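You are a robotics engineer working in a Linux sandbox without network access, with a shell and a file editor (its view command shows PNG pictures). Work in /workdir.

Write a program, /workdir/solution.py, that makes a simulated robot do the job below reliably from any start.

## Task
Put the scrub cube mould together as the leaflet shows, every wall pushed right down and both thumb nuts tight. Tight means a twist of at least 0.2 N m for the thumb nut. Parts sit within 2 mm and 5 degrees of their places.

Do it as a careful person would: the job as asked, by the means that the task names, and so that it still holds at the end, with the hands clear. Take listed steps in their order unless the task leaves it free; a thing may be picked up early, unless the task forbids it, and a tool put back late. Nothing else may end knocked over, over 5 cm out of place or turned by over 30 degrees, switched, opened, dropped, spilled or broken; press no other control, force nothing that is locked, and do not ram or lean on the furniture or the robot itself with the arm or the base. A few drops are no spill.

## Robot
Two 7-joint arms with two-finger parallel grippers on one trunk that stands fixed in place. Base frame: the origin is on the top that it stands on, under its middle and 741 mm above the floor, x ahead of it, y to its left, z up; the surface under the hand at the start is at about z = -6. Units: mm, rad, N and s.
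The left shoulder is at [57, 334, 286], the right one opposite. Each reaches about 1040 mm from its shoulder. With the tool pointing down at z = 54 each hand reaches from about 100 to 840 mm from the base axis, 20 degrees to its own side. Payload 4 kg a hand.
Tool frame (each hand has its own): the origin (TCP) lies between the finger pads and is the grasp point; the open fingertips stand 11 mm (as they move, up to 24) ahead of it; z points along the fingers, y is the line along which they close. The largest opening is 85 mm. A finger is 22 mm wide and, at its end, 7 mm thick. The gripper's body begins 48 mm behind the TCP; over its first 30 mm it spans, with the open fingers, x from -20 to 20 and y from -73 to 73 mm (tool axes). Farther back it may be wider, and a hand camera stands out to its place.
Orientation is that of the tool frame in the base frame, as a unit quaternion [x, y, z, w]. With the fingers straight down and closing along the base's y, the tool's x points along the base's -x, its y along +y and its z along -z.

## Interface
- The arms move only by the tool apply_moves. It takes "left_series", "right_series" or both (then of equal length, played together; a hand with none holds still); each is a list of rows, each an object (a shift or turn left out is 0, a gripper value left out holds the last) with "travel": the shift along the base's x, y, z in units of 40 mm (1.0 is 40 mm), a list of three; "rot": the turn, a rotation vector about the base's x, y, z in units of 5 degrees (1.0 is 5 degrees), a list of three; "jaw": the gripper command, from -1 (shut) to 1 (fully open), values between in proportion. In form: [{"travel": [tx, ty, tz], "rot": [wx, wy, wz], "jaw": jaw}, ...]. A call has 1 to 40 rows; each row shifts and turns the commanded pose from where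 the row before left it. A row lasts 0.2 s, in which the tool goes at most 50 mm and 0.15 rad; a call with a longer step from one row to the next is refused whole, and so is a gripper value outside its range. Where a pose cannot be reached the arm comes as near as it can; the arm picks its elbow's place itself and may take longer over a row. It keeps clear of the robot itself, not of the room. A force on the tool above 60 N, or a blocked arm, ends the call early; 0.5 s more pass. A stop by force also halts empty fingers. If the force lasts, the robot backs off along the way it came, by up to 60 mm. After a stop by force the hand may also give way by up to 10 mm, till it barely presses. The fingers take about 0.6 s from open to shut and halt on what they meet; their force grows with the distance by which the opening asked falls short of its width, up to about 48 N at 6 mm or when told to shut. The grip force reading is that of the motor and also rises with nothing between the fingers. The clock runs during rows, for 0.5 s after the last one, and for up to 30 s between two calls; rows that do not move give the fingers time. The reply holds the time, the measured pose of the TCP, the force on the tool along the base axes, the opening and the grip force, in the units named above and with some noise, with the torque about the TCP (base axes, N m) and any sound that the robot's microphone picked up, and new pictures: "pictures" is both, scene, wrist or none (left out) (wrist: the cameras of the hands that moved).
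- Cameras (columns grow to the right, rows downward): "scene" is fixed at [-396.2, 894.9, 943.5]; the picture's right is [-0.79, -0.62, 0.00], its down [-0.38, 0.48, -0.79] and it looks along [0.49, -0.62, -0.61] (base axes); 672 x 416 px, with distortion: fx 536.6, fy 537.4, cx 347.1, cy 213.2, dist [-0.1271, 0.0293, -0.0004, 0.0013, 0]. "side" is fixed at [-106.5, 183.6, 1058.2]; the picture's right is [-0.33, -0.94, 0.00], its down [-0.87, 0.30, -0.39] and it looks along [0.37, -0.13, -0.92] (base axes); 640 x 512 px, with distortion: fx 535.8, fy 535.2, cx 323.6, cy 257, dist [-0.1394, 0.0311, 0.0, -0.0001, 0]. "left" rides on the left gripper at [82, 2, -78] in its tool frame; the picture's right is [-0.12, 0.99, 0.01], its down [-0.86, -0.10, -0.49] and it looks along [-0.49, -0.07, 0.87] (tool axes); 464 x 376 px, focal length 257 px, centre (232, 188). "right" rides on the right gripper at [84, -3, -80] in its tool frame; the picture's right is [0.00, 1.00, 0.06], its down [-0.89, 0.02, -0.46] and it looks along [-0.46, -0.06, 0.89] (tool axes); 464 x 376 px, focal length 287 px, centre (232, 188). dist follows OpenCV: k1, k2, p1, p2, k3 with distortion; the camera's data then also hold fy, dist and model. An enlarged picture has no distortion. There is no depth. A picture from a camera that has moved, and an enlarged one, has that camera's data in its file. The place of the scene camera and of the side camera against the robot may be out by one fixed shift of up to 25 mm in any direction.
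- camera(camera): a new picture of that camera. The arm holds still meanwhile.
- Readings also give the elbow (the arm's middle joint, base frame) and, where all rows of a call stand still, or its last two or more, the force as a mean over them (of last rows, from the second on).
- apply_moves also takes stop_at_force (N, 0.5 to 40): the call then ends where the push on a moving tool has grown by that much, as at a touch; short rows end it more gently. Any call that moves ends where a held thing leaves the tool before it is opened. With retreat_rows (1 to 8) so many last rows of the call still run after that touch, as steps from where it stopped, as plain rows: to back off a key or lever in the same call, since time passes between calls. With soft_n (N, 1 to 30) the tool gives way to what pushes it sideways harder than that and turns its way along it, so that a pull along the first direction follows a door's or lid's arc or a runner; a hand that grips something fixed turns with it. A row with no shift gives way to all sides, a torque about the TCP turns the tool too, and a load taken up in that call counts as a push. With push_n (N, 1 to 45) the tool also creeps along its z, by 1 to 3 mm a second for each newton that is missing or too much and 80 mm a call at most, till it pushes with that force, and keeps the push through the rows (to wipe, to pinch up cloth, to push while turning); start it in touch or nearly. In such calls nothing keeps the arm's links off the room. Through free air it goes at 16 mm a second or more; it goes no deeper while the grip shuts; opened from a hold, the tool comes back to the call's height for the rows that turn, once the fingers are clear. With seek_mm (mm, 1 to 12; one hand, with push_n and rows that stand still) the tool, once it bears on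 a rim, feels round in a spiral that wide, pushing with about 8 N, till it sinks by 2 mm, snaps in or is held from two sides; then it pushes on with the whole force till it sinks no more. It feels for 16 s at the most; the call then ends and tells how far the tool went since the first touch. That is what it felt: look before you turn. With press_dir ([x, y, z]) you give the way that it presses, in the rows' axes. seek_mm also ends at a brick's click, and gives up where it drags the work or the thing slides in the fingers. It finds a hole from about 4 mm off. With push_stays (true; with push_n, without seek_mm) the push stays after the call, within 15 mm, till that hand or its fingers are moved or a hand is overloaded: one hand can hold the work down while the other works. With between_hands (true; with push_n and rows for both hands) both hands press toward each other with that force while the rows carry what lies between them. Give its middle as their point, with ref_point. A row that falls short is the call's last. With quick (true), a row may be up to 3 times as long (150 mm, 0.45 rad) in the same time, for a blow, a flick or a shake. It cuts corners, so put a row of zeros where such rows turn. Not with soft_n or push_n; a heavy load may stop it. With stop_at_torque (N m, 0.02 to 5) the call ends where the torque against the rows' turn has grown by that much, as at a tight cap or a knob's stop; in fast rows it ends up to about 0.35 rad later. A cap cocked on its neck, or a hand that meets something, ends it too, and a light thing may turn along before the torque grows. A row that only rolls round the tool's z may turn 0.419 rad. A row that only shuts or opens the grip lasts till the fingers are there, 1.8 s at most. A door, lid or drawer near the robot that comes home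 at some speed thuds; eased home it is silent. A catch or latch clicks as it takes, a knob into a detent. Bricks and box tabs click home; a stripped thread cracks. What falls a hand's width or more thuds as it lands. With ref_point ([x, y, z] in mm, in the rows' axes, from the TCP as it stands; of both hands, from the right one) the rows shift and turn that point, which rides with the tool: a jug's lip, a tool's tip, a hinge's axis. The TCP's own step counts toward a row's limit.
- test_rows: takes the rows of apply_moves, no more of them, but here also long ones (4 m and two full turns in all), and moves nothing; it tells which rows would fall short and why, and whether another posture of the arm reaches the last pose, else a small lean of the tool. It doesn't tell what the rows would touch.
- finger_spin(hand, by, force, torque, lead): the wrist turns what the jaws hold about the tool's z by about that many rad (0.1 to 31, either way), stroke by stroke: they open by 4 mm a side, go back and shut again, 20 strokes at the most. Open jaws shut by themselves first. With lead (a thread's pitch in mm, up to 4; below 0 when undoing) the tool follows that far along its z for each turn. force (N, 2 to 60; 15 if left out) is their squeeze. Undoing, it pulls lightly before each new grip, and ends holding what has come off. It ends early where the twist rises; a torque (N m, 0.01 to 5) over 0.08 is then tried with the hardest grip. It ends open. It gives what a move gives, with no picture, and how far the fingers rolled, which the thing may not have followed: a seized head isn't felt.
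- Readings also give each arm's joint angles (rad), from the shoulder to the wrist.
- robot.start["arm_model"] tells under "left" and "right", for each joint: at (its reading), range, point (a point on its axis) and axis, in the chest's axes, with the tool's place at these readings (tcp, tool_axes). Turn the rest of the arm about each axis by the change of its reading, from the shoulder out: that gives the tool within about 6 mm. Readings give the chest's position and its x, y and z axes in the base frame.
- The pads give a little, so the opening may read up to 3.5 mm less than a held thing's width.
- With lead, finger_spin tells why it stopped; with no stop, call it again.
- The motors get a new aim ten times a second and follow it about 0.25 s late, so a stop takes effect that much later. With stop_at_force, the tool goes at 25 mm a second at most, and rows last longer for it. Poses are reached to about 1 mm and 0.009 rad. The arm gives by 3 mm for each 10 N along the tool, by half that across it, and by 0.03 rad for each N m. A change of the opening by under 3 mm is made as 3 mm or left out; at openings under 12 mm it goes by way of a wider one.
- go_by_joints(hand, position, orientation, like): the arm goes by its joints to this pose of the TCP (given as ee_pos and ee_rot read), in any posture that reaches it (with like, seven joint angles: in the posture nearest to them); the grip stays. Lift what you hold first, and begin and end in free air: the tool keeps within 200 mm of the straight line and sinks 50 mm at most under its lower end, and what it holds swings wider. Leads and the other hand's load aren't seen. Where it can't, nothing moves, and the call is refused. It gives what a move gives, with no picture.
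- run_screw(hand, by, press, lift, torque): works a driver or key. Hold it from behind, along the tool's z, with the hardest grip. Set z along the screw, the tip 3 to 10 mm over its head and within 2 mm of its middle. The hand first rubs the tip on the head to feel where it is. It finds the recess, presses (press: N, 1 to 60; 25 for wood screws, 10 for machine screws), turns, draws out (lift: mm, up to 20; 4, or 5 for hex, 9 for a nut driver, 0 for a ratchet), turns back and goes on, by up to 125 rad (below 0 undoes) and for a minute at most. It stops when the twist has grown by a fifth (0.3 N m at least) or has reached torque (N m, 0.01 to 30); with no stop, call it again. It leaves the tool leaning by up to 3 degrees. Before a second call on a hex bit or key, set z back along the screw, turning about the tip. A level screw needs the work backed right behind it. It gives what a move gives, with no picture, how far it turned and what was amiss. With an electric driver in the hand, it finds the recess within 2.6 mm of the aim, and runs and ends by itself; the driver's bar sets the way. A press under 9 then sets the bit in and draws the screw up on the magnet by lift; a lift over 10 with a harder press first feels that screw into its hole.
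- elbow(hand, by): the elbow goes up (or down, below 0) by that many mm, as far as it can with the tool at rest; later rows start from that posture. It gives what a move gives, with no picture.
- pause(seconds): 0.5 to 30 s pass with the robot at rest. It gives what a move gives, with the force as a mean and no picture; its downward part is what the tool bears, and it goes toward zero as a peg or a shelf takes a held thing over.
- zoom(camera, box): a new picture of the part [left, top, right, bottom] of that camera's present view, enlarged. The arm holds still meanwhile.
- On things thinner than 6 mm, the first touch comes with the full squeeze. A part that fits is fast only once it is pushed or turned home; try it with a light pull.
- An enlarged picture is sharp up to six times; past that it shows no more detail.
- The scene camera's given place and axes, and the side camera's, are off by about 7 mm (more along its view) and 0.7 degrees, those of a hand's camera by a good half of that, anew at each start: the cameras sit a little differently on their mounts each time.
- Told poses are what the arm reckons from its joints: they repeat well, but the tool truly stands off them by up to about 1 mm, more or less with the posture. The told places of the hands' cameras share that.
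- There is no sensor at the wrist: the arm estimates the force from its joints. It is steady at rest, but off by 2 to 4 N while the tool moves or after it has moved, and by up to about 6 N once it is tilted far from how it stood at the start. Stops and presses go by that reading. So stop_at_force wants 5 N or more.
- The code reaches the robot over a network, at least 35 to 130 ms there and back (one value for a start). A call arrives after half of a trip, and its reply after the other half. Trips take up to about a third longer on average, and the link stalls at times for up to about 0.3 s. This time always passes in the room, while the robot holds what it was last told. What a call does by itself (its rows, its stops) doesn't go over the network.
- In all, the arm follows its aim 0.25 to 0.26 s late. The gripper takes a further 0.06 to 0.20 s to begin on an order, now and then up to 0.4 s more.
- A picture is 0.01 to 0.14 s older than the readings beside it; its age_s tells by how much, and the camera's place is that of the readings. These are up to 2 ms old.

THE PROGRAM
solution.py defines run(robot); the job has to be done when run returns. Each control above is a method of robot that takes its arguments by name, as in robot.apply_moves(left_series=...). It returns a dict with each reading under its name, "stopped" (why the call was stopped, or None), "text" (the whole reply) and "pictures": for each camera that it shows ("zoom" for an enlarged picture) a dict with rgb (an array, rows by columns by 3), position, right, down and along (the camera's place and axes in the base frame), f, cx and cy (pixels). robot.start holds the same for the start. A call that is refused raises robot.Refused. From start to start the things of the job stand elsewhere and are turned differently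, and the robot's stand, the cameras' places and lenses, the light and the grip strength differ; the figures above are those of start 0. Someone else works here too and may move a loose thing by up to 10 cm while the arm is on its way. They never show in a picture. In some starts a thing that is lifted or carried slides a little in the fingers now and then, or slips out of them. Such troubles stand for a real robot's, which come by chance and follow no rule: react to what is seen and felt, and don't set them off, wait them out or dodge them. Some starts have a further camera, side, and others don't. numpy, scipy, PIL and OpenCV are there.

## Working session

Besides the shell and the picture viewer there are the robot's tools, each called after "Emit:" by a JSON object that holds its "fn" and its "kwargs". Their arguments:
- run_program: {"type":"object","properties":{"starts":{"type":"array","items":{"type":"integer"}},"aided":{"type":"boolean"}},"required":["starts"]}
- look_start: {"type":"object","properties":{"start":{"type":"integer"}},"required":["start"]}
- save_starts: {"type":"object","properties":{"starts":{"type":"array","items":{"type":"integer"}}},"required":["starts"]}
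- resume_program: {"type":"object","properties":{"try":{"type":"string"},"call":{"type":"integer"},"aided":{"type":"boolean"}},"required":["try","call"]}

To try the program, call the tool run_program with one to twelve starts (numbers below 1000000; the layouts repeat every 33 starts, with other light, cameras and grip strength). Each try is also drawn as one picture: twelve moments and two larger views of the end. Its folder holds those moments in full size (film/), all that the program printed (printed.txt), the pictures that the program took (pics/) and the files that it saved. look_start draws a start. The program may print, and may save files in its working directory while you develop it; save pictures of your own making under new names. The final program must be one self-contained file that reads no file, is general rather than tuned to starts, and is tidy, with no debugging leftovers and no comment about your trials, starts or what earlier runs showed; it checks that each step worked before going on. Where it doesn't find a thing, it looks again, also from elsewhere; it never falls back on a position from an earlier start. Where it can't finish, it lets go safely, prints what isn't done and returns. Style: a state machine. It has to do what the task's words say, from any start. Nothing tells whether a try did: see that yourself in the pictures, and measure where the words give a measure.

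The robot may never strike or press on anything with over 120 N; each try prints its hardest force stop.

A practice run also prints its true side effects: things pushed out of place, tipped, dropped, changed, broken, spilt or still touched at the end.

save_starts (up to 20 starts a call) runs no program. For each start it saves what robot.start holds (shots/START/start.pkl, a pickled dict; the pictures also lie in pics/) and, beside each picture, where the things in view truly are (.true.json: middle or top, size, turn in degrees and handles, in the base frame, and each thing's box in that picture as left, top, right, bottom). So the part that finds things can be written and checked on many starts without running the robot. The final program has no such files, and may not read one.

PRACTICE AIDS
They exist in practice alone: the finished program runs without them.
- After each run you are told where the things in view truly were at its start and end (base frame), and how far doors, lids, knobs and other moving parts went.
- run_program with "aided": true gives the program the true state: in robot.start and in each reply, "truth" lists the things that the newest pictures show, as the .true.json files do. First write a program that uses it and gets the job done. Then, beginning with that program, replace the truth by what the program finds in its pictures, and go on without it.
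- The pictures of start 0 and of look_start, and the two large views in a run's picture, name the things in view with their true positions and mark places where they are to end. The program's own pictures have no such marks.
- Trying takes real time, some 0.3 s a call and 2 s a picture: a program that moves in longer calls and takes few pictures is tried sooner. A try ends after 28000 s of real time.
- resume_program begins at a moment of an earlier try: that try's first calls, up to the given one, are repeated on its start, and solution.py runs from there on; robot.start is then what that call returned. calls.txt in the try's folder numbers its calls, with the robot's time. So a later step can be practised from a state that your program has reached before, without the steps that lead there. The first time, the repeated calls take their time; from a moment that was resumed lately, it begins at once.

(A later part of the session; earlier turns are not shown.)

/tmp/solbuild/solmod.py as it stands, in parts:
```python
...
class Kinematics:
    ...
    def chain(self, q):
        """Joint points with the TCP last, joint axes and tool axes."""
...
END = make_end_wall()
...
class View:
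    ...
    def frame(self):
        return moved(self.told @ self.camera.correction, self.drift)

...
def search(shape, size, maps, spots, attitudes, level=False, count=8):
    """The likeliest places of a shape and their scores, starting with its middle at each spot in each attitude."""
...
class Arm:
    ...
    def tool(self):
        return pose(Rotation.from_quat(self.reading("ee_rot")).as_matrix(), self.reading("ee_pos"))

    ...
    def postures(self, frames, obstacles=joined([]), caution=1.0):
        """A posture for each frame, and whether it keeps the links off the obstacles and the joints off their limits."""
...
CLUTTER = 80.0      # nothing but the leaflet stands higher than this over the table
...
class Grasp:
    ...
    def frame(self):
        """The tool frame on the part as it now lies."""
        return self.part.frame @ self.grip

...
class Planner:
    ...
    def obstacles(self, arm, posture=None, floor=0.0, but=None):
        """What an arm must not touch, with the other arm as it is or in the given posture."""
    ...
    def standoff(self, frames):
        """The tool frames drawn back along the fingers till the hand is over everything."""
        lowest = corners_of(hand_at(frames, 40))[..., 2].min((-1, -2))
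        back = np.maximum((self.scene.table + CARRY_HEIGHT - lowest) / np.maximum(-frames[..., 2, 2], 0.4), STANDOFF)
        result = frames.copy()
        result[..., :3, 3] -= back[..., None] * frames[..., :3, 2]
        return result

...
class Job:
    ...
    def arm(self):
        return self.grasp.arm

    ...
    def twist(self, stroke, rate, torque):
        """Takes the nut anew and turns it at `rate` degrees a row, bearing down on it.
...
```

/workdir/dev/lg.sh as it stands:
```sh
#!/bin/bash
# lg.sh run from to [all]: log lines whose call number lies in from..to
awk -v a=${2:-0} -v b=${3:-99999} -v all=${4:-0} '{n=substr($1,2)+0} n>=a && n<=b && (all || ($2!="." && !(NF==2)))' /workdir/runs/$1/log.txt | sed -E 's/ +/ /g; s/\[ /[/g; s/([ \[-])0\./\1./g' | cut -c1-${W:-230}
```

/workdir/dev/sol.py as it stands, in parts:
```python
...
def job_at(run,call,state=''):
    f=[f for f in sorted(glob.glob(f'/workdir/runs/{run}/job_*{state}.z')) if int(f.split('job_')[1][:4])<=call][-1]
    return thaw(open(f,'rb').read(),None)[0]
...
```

Emit:
{"fn": "run_program", "kwargs": {"starts": [126,127,128,129,130,131,156,150]}}

```text
start 126: the program ran to its end; ended at 1587 s after 721 calls; force stops 0; side effects: none; picture: runs/032_start126/film.png
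truly, at the start (base frame, mm): mould base middle [201.0, -35.0, 27.0], turned 8.0 degrees; side wall middle [302.0, 318.0, 22.0], turned 90.0 degrees; long divider middle [278.0, 320.0, 22.0], turned 88.0 degrees; side wall middle [367.0, 306.0, 22.0], turned 88.0 degrees; cross divider middle [186.0, -346.0, 26.0], turned -95.0 degrees; cross divider middle [230.0, -350.0, 26.0], turned -95.0 degrees; cross divider middle [274.0, -353.0, 26.0], turned -95.0 degrees; end wall middle [345.0, -331.0, 15.0], turned 82.0 degrees; end wall middle [244.0, -504.0, -4.0], turned -127.0 degrees; thumb nut middle [212.0, 348.0, 7.0], turned 36.0 degrees; thumb nut middle [172.0, 217.0, -1.0], turned 111.0 degrees; mould leaflet middle [612.0, -94.0, 124.0], turned -82.0 degrees; lilac sampler box left side middle [489.0, 42.0, 658.0], turned to 0.0 degrees (shut 90.0, open 0.0); lilac sampler box left back ear middle [484.0, 125.0, 658.0], turned to 0.0 degrees (shut 90.0, open 0.0); divider board middle [294.0, -355.0, 11.0], turned -5.0 degrees
truly, at the end (base frame, mm): mould base middle [201.0, -35.0, 27.0], turned 8.0 degrees; side wall middle [196.0, 0.0, 26.0], turned 8.0 degrees; long divider middle [201.0, -36.0, 26.0], turned -172.0 degrees; side wall middle [207.0, -72.0, 26.0], turned 8.0 degrees; cross divider middle [234.0, -31.0, 38.0], turned -82.0 degrees; cross divider middle [201.0, -35.0, 38.0], turned -82.0 degrees; cross divider middle [169.0, -40.0, 38.0], turned -82.0 degrees; end wall middle [118.0, -48.0, 30.0], turned 98.0 degrees; end wall middle [284.0, -24.0, 30.0], turned -82.0 degrees; thumb nut middle [293.0, -23.0, 58.0], turned 92.0 degrees; thumb nut middle [110.0, -48.0, 58.0], turned 120.0 degrees; washcloth middle [284.0, 517.0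, 9.0], its own corners [[182.0, 517.0, -6.0], [277.0, 460.0, -6.0], [446.0, 565.0, -6.0], [231.0, 613.0, -4.0]], 38% lying open; divider board middle [294.0, -355.0, 11.0], turned -5.0 degrees; wall board middle [294.0, 321.0, 0.0], turned -92.0 degrees
truly, parts that move: lilac sampler box left side turns from 90 (shut) to 0 (open) degrees: 0 at the start, 0 to 0 on the way, 0 at the end; lilac sampler box left back ear turns from 90 (shut) to 0 (open) degrees: 0 at the start, 0 to 0 on the way, 0 at the end; lilac sampler box left lid wing turns from 90 (shut) to 0 (open) degrees: 0 at the start, 0 to 0 on the way, 0 at the end
carry: the left arm was stopped: stopped (left hand): the held thing left the tool; the commanded pose is now the measured one
carry: the right arm was stopped: stopped (right hand): the held thing left the tool; the commanded pose is now the measured one
The mould is put together and both nuts are tight.

start 127: the program ran to its end; ended at 1426 s after 629 calls; force stops 0; side effects: none; picture: runs/032_start127/film.png
truly, at the start (base frame, mm): mould base middle [247.0, -77.0, 38.0], turned 152.0 degrees; side wall middle [353.0, 271.0, 33.0], turned 86.0 degrees; long divider middle [310.0, 284.0, 33.0], turned 83.0 degrees; side wall middle [386.0, 289.0, 33.0], turned 86.0 degrees; cross divider middle [259.0, -240.0, 37.0], turned 176.0 degrees; cross divider middle [252.0, -276.0, 37.0], turned 175.0 degrees; cross divider middle [248.0, -324.0, 37.0], turned 175.0 degrees; end wall middle [343.0, -332.0, 9.0], turned -86.0 degrees; end wall middle [299.0, -485.0, 9.0], turned 85.0 degrees; thumb nut middle [233.0, 328.0, 16.0], turned -70.0 degrees; thumb nut middle [220.0, 228.0, 16.0], turned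 81.0 degrees; divider board middle [247.0, -346.0, 20.0], turned -95.0 degrees; mould leaflet middle [551.0, -201.0, 132.0], turned -83.0 degrees; wall board middle [307.0, 294.0, 9.0], turned -94.0 degrees; lilac sampler box left side middle [502.0, 26.0, 666.0], turned to 0.0 degrees (shut 90.0, open 0.0); lilac sampler box left back ear middle [509.0, 108.0, 666.0], turned to 0.0 degrees (shut 90.0, open 0.0)
truly, at the end (base frame, mm): mould base middle [256.0, -77.0, 38.0], turned 153.0 degrees; side wall middle [275.0, -42.0, 38.0], turned -27.0 degrees; long divider middle [257.0, -77.0, 37.0], turned -27.0 degrees; side wall middle [239.0, -112.0, 38.0], turned -27.0 degrees; cross divider middle [225.0, -61.0, 50.0], turned -117.0 degrees; cross divider middle [256.0, -77.0, 50.0], turned -117.0 degrees; cross divider middle [288.0, -93.0, 50.0], turned -117.0 degrees; end wall middle [176.0, -36.0, 42.0], turned 63.0 degrees; end wall middle [338.0, -119.0, 42.0], turned -117.0 degrees; thumb nut middle [346.0, -123.0, 71.0], turned 61.0 degrees; thumb nut middle [167.0, -31.0, 71.0], turned -82.0 degrees; washcloth middle [368.0, 525.0, 17.0], its own corners [[267.0, 540.0, 2.0], [353.0, 470.0, 2.0], [535.0, 549.0, 2.0], [329.0, 628.0, 4.0]], 38% lying open; divider board middle [247.0, -346.0, 20.0], turned -95.0 degrees; wall board middle [306.0, 294.0, 9.0], turned -94.0 degrees
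truly, parts that move: lilac sampler box left side turns from 90 (shut) to 0 (open) degrees: 0 at the start, 0 to 0 on the way, 0 at the end; lilac sampler box left back ear turns from 90 (shut) to 0 (open) degrees: 0 at the start, 0 to 0 on the way, 0 at the end; lilac sampler box left front ear turns from 90 (shut) to 0 (open) degrees: -0 at the start, -0 to -0 on the way, -0 at the end; lilac sampler box inner wall turns from 90 (shut) to 0 (open) degrees: 0 at the start, 0 to 0 on the way, 0 at the end
The mould is put together and both nuts are tight.

start 128: the program ran to its end; ended at 1345 s after 615 calls; force stops 0; side effects: none; picture: runs/032_start128/film.png
truly, at the start (base frame, mm): mould base middle [220.0, 28.0, 31.0], turned 83.0 degrees; side wall middle [386.0, 365.0, 26.0], turned 89.0 degrees; long divider middle [358.0, 368.0, 26.0], turned 88.0 degrees; side wall middle [429.0, 365.0, 26.0], turned 89.0 degrees; cross divider middle [246.0, -199.0, 30.0], turned 165.0 degrees; cross divider middle [226.0, -254.0, 30.0], turned 168.0 degrees; cross divider middle [214.0, -295.0, 30.0], turned 166.0 degrees; end wall middle [210.0, -338.0, 22.0], turned 165.0 degrees; end wall middle [189.0, -411.0, 22.0], turned 165.0 degrees; thumb nut middle [226.0, 394.0, 4.0], turned -6.0 degrees; thumb nut middle [252.0, 252.0, 4.0], turned 153.0 degrees; mould leaflet middle [563.0, -67.0, 129.0], turned -111.0 degrees; wall board middle [358.0, 366.0, 5.0], turned -91.0 degrees; divider board middle [219.0, -300.0, 15.0], turned -105.0 degrees; lilac sampler box left front ear middle [486.0, -18.0, 663.0], turned to -0.0 degrees (shut 90.0, open 0.0); lilac sampler box left back ear middle [505.0, 149.0, 663.0], turned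 to 0.0 degrees (shut 90.0, open 0.0)
truly, at the end (base frame, mm): mould base middle [220.0, 33.0, 31.0], turned 81.0 degrees; side wall middle [186.0, 38.0, 30.0], turned 81.0 degrees; long divider middle [220.0, 33.0, 30.0], turned 81.0 degrees; side wall middle [255.0, 28.0, 30.0], turned 81.0 degrees; cross divider middle [225.0, 64.0, 41.0], turned 171.0 degrees; cross divider middle [216.0, 2.0, 41.0], turned 171.0 degrees; cross divider middle [221.0, 33.0, 41.0], turned 171.0 degrees; end wall middle [208.0, -47.0, 34.0], turned 171.0 degrees; end wall middle [233.0, 112.0, 34.0], turned -9.0 degrees; thumb nut middle [234.0, 121.0, 60.0], turned -159.0 degrees; thumb nut middle [207.0, -54.0, 60.0], turned 92.0 degrees; washcloth middle [378.0, 570.0, 14.0], its own corners [[278.0, 588.0, -1.0], [361.0, 516.0, -1.0], [546.0, 589.0, -1.0], [343.0, 675.0, 1.0]], 38% lying open; wall board middle [359.0, 366.0, 5.0], turned -91.0 degrees; divider board middle [219.0, -300.0, 15.0], turned -104.0 degrees
truly, parts that move: lilac sampler box left front ear turns from 90 (shut) to 0 (open) degrees: -0 at the start, -0 to -0 on the way, -0 at the end; lilac sampler box left back ear turns from 90 (shut) to 0 (open) degrees: 0 at the start, 0 to 0 on the way, 0 at the end; lilac sampler box front wall turns from 90 (shut) to 0 (open) degrees: -0 at the start, -0 to -0 on the way, -0 at the end
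The mould is put together and both nuts are tight.

start 129: the program ran to its end; ended at 1572 s after 822 calls; force stops 0; side effects: none; picture: runs/032_start129/film.png
truly, at the start (base frame, mm): mould base middle [232.0, 101.0, 33.0], turned -120.0 degrees; side wall middle [379.0, 405.0, 29.0], turned 106.0 degrees; long divider middle [339.0, 393.0, 29.0], turned 106.0 degrees; side wall middle [419.0, 416.0, 29.0], turned 106.0 degrees; cross divider middle [241.0, -151.0, 32.0], turned 170.0 degrees; cross divider middle [234.0, -192.0, 32.0], turned 170.0 degrees; cross divider middle [226.0, -234.0, 32.0], turned 170.0 degrees; end wall middle [216.0, -290.0, 25.0], turned 170.0 degrees; end wall middle [178.0, -399.0, 7.0], turned -101.0 degrees; thumb nut middle [293.0, 428.0, 14.0], turned -144.0 degrees; thumb nut middle [278.0, 368.0, 14.0], turned 160.0 degrees; lilac sampler box left lid wing middle [526.0, 259.0, 666.0], turned to 0.0 degrees (shut 90.0, open 0.0); mould leaflet middle [565.0, -56.0, 132.0], turned -106.0 degrees; wall board middle [352.0, 397.0, 7.0], turned -74.0 degrees; lilac sampler box lid middle [612.0, 246.0, 666.0], turned to -0.0 degrees (shut 90.0, open 0.0); divider board middle [223.0, -252.0, 18.0], turned -100.0 degrees
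truly, at the end (base frame, mm): mould base middle [232.0, 100.0, 33.0], turned -119.0 degrees; side wall middle [261.0, 83.0, 32.0], turned 61.0 degrees; long divider middle [231.0, 100.0, 32.0], turned 61.0 degrees; side wall middle [202.0, 116.0, 32.0], turned 61.0 degrees; cross divider middle [232.0, 100.0, 44.0], turned 151.0 degrees; cross divider middle [217.0, 73.0, 44.0], turned 151.0 degrees; cross divider middle [247.0, 126.0, 44.0], turned 151.0 degrees; end wall middle [193.0, 31.0, 36.0], turned 151.0 degrees; end wall middle [270.0, 169.0, 36.0], turned -29.0 degrees; thumb nut middle [189.0, 24.0, 62.0], turned -153.0 degrees; thumb nut middle [274.0, 176.0, 62.0], turned 163.0 degrees; washcloth middle [379.0, 601.0, 17.0], its own corners [[278.0, 618.0, 2.0], [362.0, 546.0, 2.0], [546.0, 619.0, 2.0], [343.0, 705.0, 4.0]], 38% lying open; wall board middle [353.0, 397.0, 7.0], turned -75.0 degrees; divider board middle [223.0, -251.0, 18.0], turned -101.0 degrees
truly, parts that move: lilac sampler box left lid wing turns from 90 (shut) to 0 (open) degrees: 0 at the start, 0 to 0 on the way, 0 at the end; lilac sampler box lid turns from 90 (shut) to 0 (open) degrees: -0 at the start, -0 to -0 on the way, -0 at the end
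pick: the fingers have not closed on the end wall
steady: the left arm finds no free way
steady: the left arm finds no free way
The mould is put together and both nuts are tight.

start 130: the program ran to its end; ended at 1583 s after 738 calls; force stops 0; side effects: none; picture: runs/032_start130/film.png
truly, at the start (base frame, mm): mould base middle [254.0, -6.0, 29.0], turned -46.0 degrees; side wall middle [283.0, 316.0, 24.0], turned 82.0 degrees; long divider middle [251.0, 322.0, 24.0], turned 85.0 degrees; side wall middle [328.0, 309.0, 24.0], turned 82.0 degrees; cross divider middle [218.0, -228.0, 28.0], turned 171.0 degrees; cross divider middle [215.0, -259.0, 28.0], turned 175.0 degrees; cross divider middle [205.0, -284.0, 28.0], turned 175.0 degrees; end wall middle [205.0, -366.0, 20.0], turned 175.0 degrees; end wall middle [200.0, -439.0, 20.0], turned -35.0 degrees; thumb nut middle [148.0, 362.0, 0.0], turned -169.0 degrees; thumb nut middle [172.0, 251.0, 8.0], turned 41.0 degrees; mould leaflet middle [513.0, -39.0, 125.0], turned -89.0 degrees; divider board middle [209.0, -324.0, 12.0], turned -95.0 degrees; wall board middle [253.0, 320.0, 1.0], turned -98.0 degrees
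truly, at the end (base frame, mm): mould base middle [256.0, -8.0, 29.0], turned -47.0 degrees; side wall middle [229.0, -33.0, 28.0], turned 132.0 degrees; long divider middle [257.0, -8.0, 28.0], turned 132.0 degrees; side wall middle [284.0, 17.0, 28.0], turned 133.0 degrees; cross divider middle [256.0, -8.0, 40.0], turned -138.0 degrees; cross divider middle [279.0, -33.0, 40.0], turned -137.0 degrees; cross divider middle [234.0, 16.0, 40.0], turned -137.0 degrees; end wall middle [315.0, -71.0, 32.0], turned -137.0 degrees; end wall middle [199.0, 55.0, 32.0], turned 43.0 degrees; thumb nut middle [193.0, 62.0, 60.0], turned 174.0 degrees; thumb nut middle [320.0, -77.0, 60.0], turned -105.0 degrees; washcloth middle [271.0, 553.0, 10.0], its own corners [[169.0, 555.0, -5.0], [263.0, 496.0, -5.0], [433.0, 597.0, -5.0], [220.0, 650.0, -3.0]], 38% lying open; wall board middle [253.0, 320.0, 1.0], turned -98.0 degrees; divider board middle [209.0, -323.0, 12.0], turned -95.0 degrees
steady: the right arm finds no free way
steady: the right arm finds no free way
The mould is put together and both nuts are tight.

start 131: the program ran to its end; ended at 1285 s after 582 calls; force stops 0; side effects: none; picture: runs/032_start131/film.png
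truly, at the start (base frame, mm): mould base middle [227.0, 51.0, 34.0], turned 96.0 degrees; side wall middle [286.0, 363.0, 29.0], turned 91.0 degrees; long divider middle [256.0, 362.0, 29.0], turned 99.0 degrees; side wall middle [333.0, 364.0, 29.0], turned 91.0 degrees; cross divider middle [220.0, -180.0, 33.0], turned -169.0 degrees; cross divider middle [229.0, -226.0, 33.0], turned -169.0 degrees; cross divider middle [237.0, -273.0, 33.0], turned -169.0 degrees; end wall middle [249.0, -337.0, 25.0], turned -169.0 degrees; end wall middle [335.0, -429.0, 5.0], turned -158.0 degrees; thumb nut middle [192.0, 408.0, 12.0], turned -111.0 degrees; thumb nut middle [176.0, 296.0, 12.0], turned -123.0 degrees; mould leaflet middle [570.0, -30.0, 128.0], turned -89.0 degrees; divider board middle [241.0, -294.0, 16.0], turned -79.0 degrees; wall board middle [254.0, 363.0, 5.0], turned -89.0 degrees
truly, at the end (base frame, mm): mould base middle [217.0, 55.0, 34.0], turned 94.0 degrees; side wall middle [179.0, 52.0, 33.0], turned 94.0 degrees; long divider middle [217.0, 55.0, 33.0], turned 94.0 degrees; side wall middle [256.0, 58.0, 33.0], turned 94.0 degrees; cross divider middle [220.0, 21.0, 46.0], turned -176.0 degrees; cross divider middle [217.0, 55.0, 46.0], turned -176.0 degrees; cross divider middle [215.0, 90.0, 46.0], turned -176.0 degrees; end wall middle [224.0, -35.0, 37.0], turned -176.0 degrees; end wall middle [211.0, 145.0, 37.0], turned 4.0 degrees; thumb nut middle [210.0, 154.0, 66.0], turned -3.0 degrees; thumb nut middle [224.0, -44.0, 66.0], turned 86.0 degrees; washcloth middle [275.0, 589.0, 13.0], its own corners [[173.0, 591.0, -2.0], [267.0, 533.0, -2.0], [437.0, 634.0, -2.0], [223.0, 687.0, 0.0]], 38% lying open; wall board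 middle [254.0, 363.0, 5.0], turned -89.0 degrees; divider board middle [241.0, -294.0, 16.0], turned -79.0 degrees
The mould is put together and both nuts are tight.

start 156: the program ran to its end; ended at 1511 s after 670 calls; force stops 0; side effects: none; picture: runs/032_start156/film.png
truly, at the start (base frame, mm): mould base middle [176.0, -15.0, 34.0], turned -103.0 degrees; side wall middle [276.0, 297.0, 29.0], turned 95.0 degrees; long divider middle [231.0, 293.0, 29.0], turned 95.0 degrees; side wall middle [300.0, 310.0, 29.0], turned 98.0 degrees; cross divider middle [239.0, -249.0, 33.0], turned 171.0 degrees; cross divider middle [232.0, -293.0, 33.0], turned 171.0 degrees; cross divider middle [211.0, -323.0, 33.0], turned 169.0 degrees; end wall middle [215.0, -399.0, 25.0], turned 171.0 degrees; end wall middle [210.0, -507.0, 6.0], turned -169.0 degrees; thumb nut middle [155.0, 343.0, 13.0], turned 122.0 degrees; thumb nut middle [232.0, 182.0, 6.0], turned 84.0 degrees; mould leaflet middle [558.0, -193.0, 130.0], turned -90.0 degrees; divider board middle [221.0, -357.0, 17.0], turned -99.0 degrees; wall board middle [246.0, 294.0, 6.0], turned -85.0 degrees
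truly, at the end (base frame, mm): mould base middle [177.0, -12.0, 34.0], turned -103.0 degrees; side wall middle [213.0, -20.0, 33.0], turned -103.0 degrees; long divider middle [177.0, -12.0, 33.0], turned -103.0 degrees; side wall middle [141.0, -4.0, 33.0], turned 77.0 degrees; cross divider middle [177.0, -12.0, 45.0], turned 168.0 degrees; cross divider middle [170.0, -44.0, 45.0], turned 168.0 degrees; cross divider middle [184.0, 20.0, 45.0], turned 168.0 degrees; end wall middle [159.0, -95.0, 37.0], turned 167.0 degrees; end wall middle [196.0, 71.0, 37.0], turned -13.0 degrees; thumb nut middle [197.0, 80.0, 65.0], turned 57.0 degrees; thumb nut middle [156.0, -104.0, 65.0], turned -9.0 degrees; washcloth middle [275.0, 524.0, 15.0], its own corners [[173.0, 529.0, 0.0], [265.0, 467.0, 0.0], [439.0, 563.0, 0.0], [226.0, 623.0, 2.0]], 38% lying open; divider board middle [221.0, -356.0, 17.0], turned -99.0 degrees; wall board middle [246.0, 294.0, 6.0], turned -85.0 degrees; jar lid middle [-19.0, 910.0, 216.0], turned -1.0 degrees; scrub jar middle [-19.0, 910.0, 191.0], turned -1.0 degrees
truly, parts that move: lilac sampler box left side turns from 90 (shut) to 0 (open) degrees: 0 at the start, 0 to 0 on the way, 0 at the end; lilac sampler box left front ear turns from 90 (shut) to 0 (open) degrees: -0 at the start, -0 to -0 on the way, -0 at the end; lilac sampler box left lid wing turns from 90 (shut) to 0 (open) degrees: 0 at the start, 0 to 0 on the way, 0 at the end; lilac sampler box left back ear turns from 90 (shut) to 0 (open) degrees: 0 at the start, 0 to 0 on the way, 0 at the end
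insert: the thumb nut has slipped out of the fingers
The mould is put together and both nuts are tight.

start 150: the program ran to its end; ended at 1457 s after 699 calls; force stops 0; side effects: none; picture: runs/032_start150/film.png
truly, at the start (base frame, mm): mould base middle [258.0, -116.0, 27.0], turned -105.0 degrees; side wall middle [293.0, 199.0, 23.0], turned 85.0 degrees; long divider middle [232.0, 220.0, 23.0], turned 85.0 degrees; side wall middle [335.0, 195.0, 23.0], turned 85.0 degrees; cross divider middle [216.0, -344.0, 27.0], turned -177.0 degrees; cross divider middle [218.0, -386.0, 27.0], turned -177.0 degrees; cross divider middle [224.0, -444.0, 27.0], turned 176.0 degrees; end wall middle [123.0, -485.0, 1.0], turned 123.0 degrees; end wall middle [262.0, -576.0, 2.0], turned -153.0 degrees; thumb nut middle [168.0, 223.0, 3.0], turned -98.0 degrees; thumb nut middle [194.0, 145.0, 8.0], turned -37.0 degrees; mould leaflet middle [497.0, -152.0, 125.0], turned -100.0 degrees; divider board middle [222.0, -447.0, 12.0], turned -87.0 degrees; wall board middle [265.0, 201.0, 1.0], turned -95.0 degrees
truly, at the end (base frame, mm): mould base middle [259.0, -116.0, 27.0], turned -105.0 degrees; side wall middle [225.0, -107.0, 27.0], turned 75.0 degrees; long divider middle [259.0, -116.0, 27.0], turned 75.0 degrees; side wall middle [292.0, -125.0, 27.0], turned 75.0 degrees; cross divider middle [251.0, -145.0, 38.0], turned 165.0 degrees; cross divider middle [267.0, -86.0, 38.0], turned 165.0 degrees; cross divider middle [259.0, -116.0, 38.0], turned 165.0 degrees; end wall middle [238.0, -193.0, 30.0], turned 165.0 degrees; end wall middle [279.0, -38.0, 30.0], turned -15.0 degrees; thumb nut middle [282.0, -31.0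, 56.0], turned -94.0 degrees; thumb nut middle [236.0, -201.0, 56.0], turned -107.0 degrees; washcloth middle [307.0, 434.0, 11.0], its own corners [[205.0, 445.0, -4.0], [294.0, 378.0, -4.0], [473.0, 464.0, -4.0], [264.0, 535.0, -2.0]], 38% lying open; divider board middle [221.0, -446.0, 12.0], turned -87.0 degrees; jar lid middle [35.0, 835.0, 212.0], turned -5.0 degrees; scrub jar middle [35.0, 835.0, 187.0], turned -5.0 degrees; jar lid middle [38.0, 922.0, 212.0], turned 2.0 degrees
The mould is put together and both nuts are tight.
```

```bash
cd /workdir; cp -r src dev/src_032; grep -l "leant on" runs/0[23]*/log.txt; cat > dev/moves.sh <<'EOF'
for r in /workdir/runs/$1_*; do echo -n "${r#*start}: "; grep "\] check" $r/log.txt | sed -E 's/.*check ([a-z]+) .*mould \[ *([-0-9.]+) +([-0-9.]+) +[-0-9.]+ *\] ([-0-9.]+)/\1 \2 \3 \4/' | awk '{if(NR>1){d=sqrt(($2-x)^2+($3-y)^2); a=($4-h+450)%180-90; if(d>3||a>1.5||a<-1.5) printf "%s#%d:%.0fmm/%.0f° ", $1,NR,d,a}; x=$2;y=$3;h=$4}'; awk '/\] prop/{printf "P"} /\] stroke/{printf "s%s ",$3} /twist.*True/{printf "%s@%s ",substr($3,2),$5} /\] stops/{printf "=%s | ",$3} END{print ""}' $r/log.txt; done
EOF
bash dev/moves.sh 032; bash dev/moves.sh 029; n=$(grep -m1 "TROUBLE" runs/032_start156/log.txt | sed -E 's/^\[([0-9]+).*/\1/'); W=200 dev/lg.sh 032_start156 $((n-2)) $((n+12)) 1 | grep -v go_by | head -12
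```

```text
runs/021_start25/log.txt
126: Ps80 .3@32 .3@2 .5@8 .5@1 .5@1 =3 | Ps120 .3@91 .3@7 .5@6 .5@2 .5@6 =3 | 
127: end#8:5mm/-0° thumb#9:4mm/1° Ps120 .3@81 .3@8 .5@7 .5@11 .5@1 =3 | Ps120 .3@82 .3@13 .5@2 .5@4 .5@2 =3 | 
128: thumb#11:7mm/-2° Ps120 .3@71 .3@18 .5@1 .5@15 .5@1 =3 | Ps120 .3@81 .3@4 .5@1 .5@1 .5@1 =3 | 
129: Ps120 .3@29 .3@24 .3@2 .5@8 =1 | .3@0 .3@0 .3@0 s120 .3@36 .3@38 .5@5 .5@14 .5@17 =3 | 
130: s120 .3@48 .3@19 .5@8 .5@3 .5@2 =3 | Ps120 .3@37 .3@8 .5@6 .5@1 .5@1 =3 | 
131: thumb#11:11mm/-3° Ps120 .3@118 .3@1 .5@2 .5@1 .5@1 =3 | Ps120 .3@118 .3@5 .5@13 .5@5 .5@1 =3 | 
150: s120 .3@4 .3@11 .5@18 .5@3 .5@1 =3 | Ps120 .3@60 .3@13 .5@7 .5@12 .5@15 =3 | 
156: side#2:4mm/0° Ps120 .3@49 .3@25 .3@58 .3@31 .5@1 .5@1 .5@1 =3 | Ps120 .3@53 .3@1 .5@8 .5@6 .5@1 =3 | 
103: Ps120 .3@92 .3@1 .5@14 .5@1 .5@4 =3 | s120 .3@12 .3@1 .5@2 .5@8 .5@3 =3 | 
105: thumb#11:3mm/-1° Ps120 .3@78 .3@20 .3@47 .3@3 .5@8 .5@12 .5@1 =3 | Ps120 .3@113 .3@22 .5@13 .5@1 .5@2 =3 | 
118: Ps45 .3@30 .3@27 .5@10 .5@1 .5@1 =3 | 
119: Ps120 .3@32 .3@3 .5@4 .5@7 .5@2 =3 | Ps120 .3@28 .3@4 .5@10 .5@4 .5@7 =3 | 
120: Ps120 .3@106 .3@10 .5@9 .5@16 .5@18 =3 | Ps120 .3@14 .3@105 .3@1 .5@5 .5@11 .5@11 =3 | 
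121: cross#4:7mm/-1° thumb#9:4mm/-1° Ps120 .3@37 .3@4 .5@13 .5@1 .5@1 =3 | Ps120 .3@42 .3@108 .3@8 .5@10 .5@8 .5@8 =3 | 
122: s120 .3@30 .3@3 .5@8 .5@9 .5@1 =3 | Ps120 .3@30 .3@13 .5@15 .5@10 .5@17 =3 | 
[519|81] align .76 .72 .0 off [-.4 -.3 19.2] [-.1 .5 .1] slid [-1.4 -.1 2.8] [-. -.7 -. ] mould [177.6 -13.1 16.8]
[519|81] INSERT
[519|81] . apply r 1139.9 {'stop_at_force': 10} [201.4, 77.9, 105.1] F [-1.1, -1.3, .7] Tz -.16 w .0 stopped in row 8 (right hand): the held thing left the tool; the commanded pose is now the measured
[520|81] touch [.51 1.37 9.76]
[520|81] TROUBLE the thumb nut has slipped out of the fingers
[520|81] RECOVER
[521|81] . apply r 1142.7 {} [201.3, 77.9, 105.0] F [-.4, .0, -2.4] Tz -.21 w 38.8 
[522|81] . apply r 1143.9 {} [210.7, 72.4, 164.5] F [.3, -.6, -1.5] Tz -.1 w 38.8 
[523|81] FIND
[523|81] INSPECT
[523|81] inspect [201.4 78. 21.23]
```

```bash
cd /workdir/dev; cat > v.py <<'EOF'
from sol import *
import re
def why(J,arm,frame):
    P=J.planner; obs=P.obstacles(arm,floor=CLUTTER)
    q,good=arm.postures(frame,P.obstacles(arm)); q=q[0]
    print(arm.name,'to',q,frame[:3,3],frame[:3,2],'worker',J.arm.tool[:3,3],'elbows',arm.kinematics.chain(q)[0][0,[3,5]].round().tolist(),J.arm.kinematics.chain(J.arm.joints)[0][0,[3,5]].round().tolist())
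for R in ('029_start122','032_start129','032_start130'):
    n=int(re.search(r'\[(\d+)\|\d+\] TROUBLE the \w+ arm finds',open(f'../runs/{R}/log.txt').read())[1])
    J=job_at(R,n,'STEADY'); why(J,J.helper,J.planner.standoff(J.prop))
EOF
python v.py
```

```text
right to [ 1.53  0.34 -0.    2.2   0.47  0.51 -1.4 ] [142.44  28.82 123.99] [ 0.22  0.13 -0.97] worker [ 302.2 -122.8   99.6] elbows [[72.0, -189.0, 682.0], [73.0, -11.0, 423.0]] [[202.0, 99.0, 607.0], [304.0, -123.0, 409.0]]
left to [ 1.55  0.22  0.    2.4   0.54  0.44 -1.51] [133.34  43.1  125.48] [ 0.22 -0.13 -0.97] worker [274.8 175.3  89.8] elbows [[67.0, 240.0, 697.0], [64.0, 83.0, 425.0]] [[186.0, -63.0, 586.0], [276.0, 174.0, 400.0]]
right to [ 1.55  0.35 -0.    2.21  0.49  0.49 -1.45] [134.44  28.03 118.22] [ 0.22  0.13 -0.97] worker [320.2 -74.7  90. ] elbows [[68.0, -184.0, 680.0], [65.0, -12.0, 417.0]] [[204.0, 117.0, 619.0], [321.0, -76.0, 399.0]]
```

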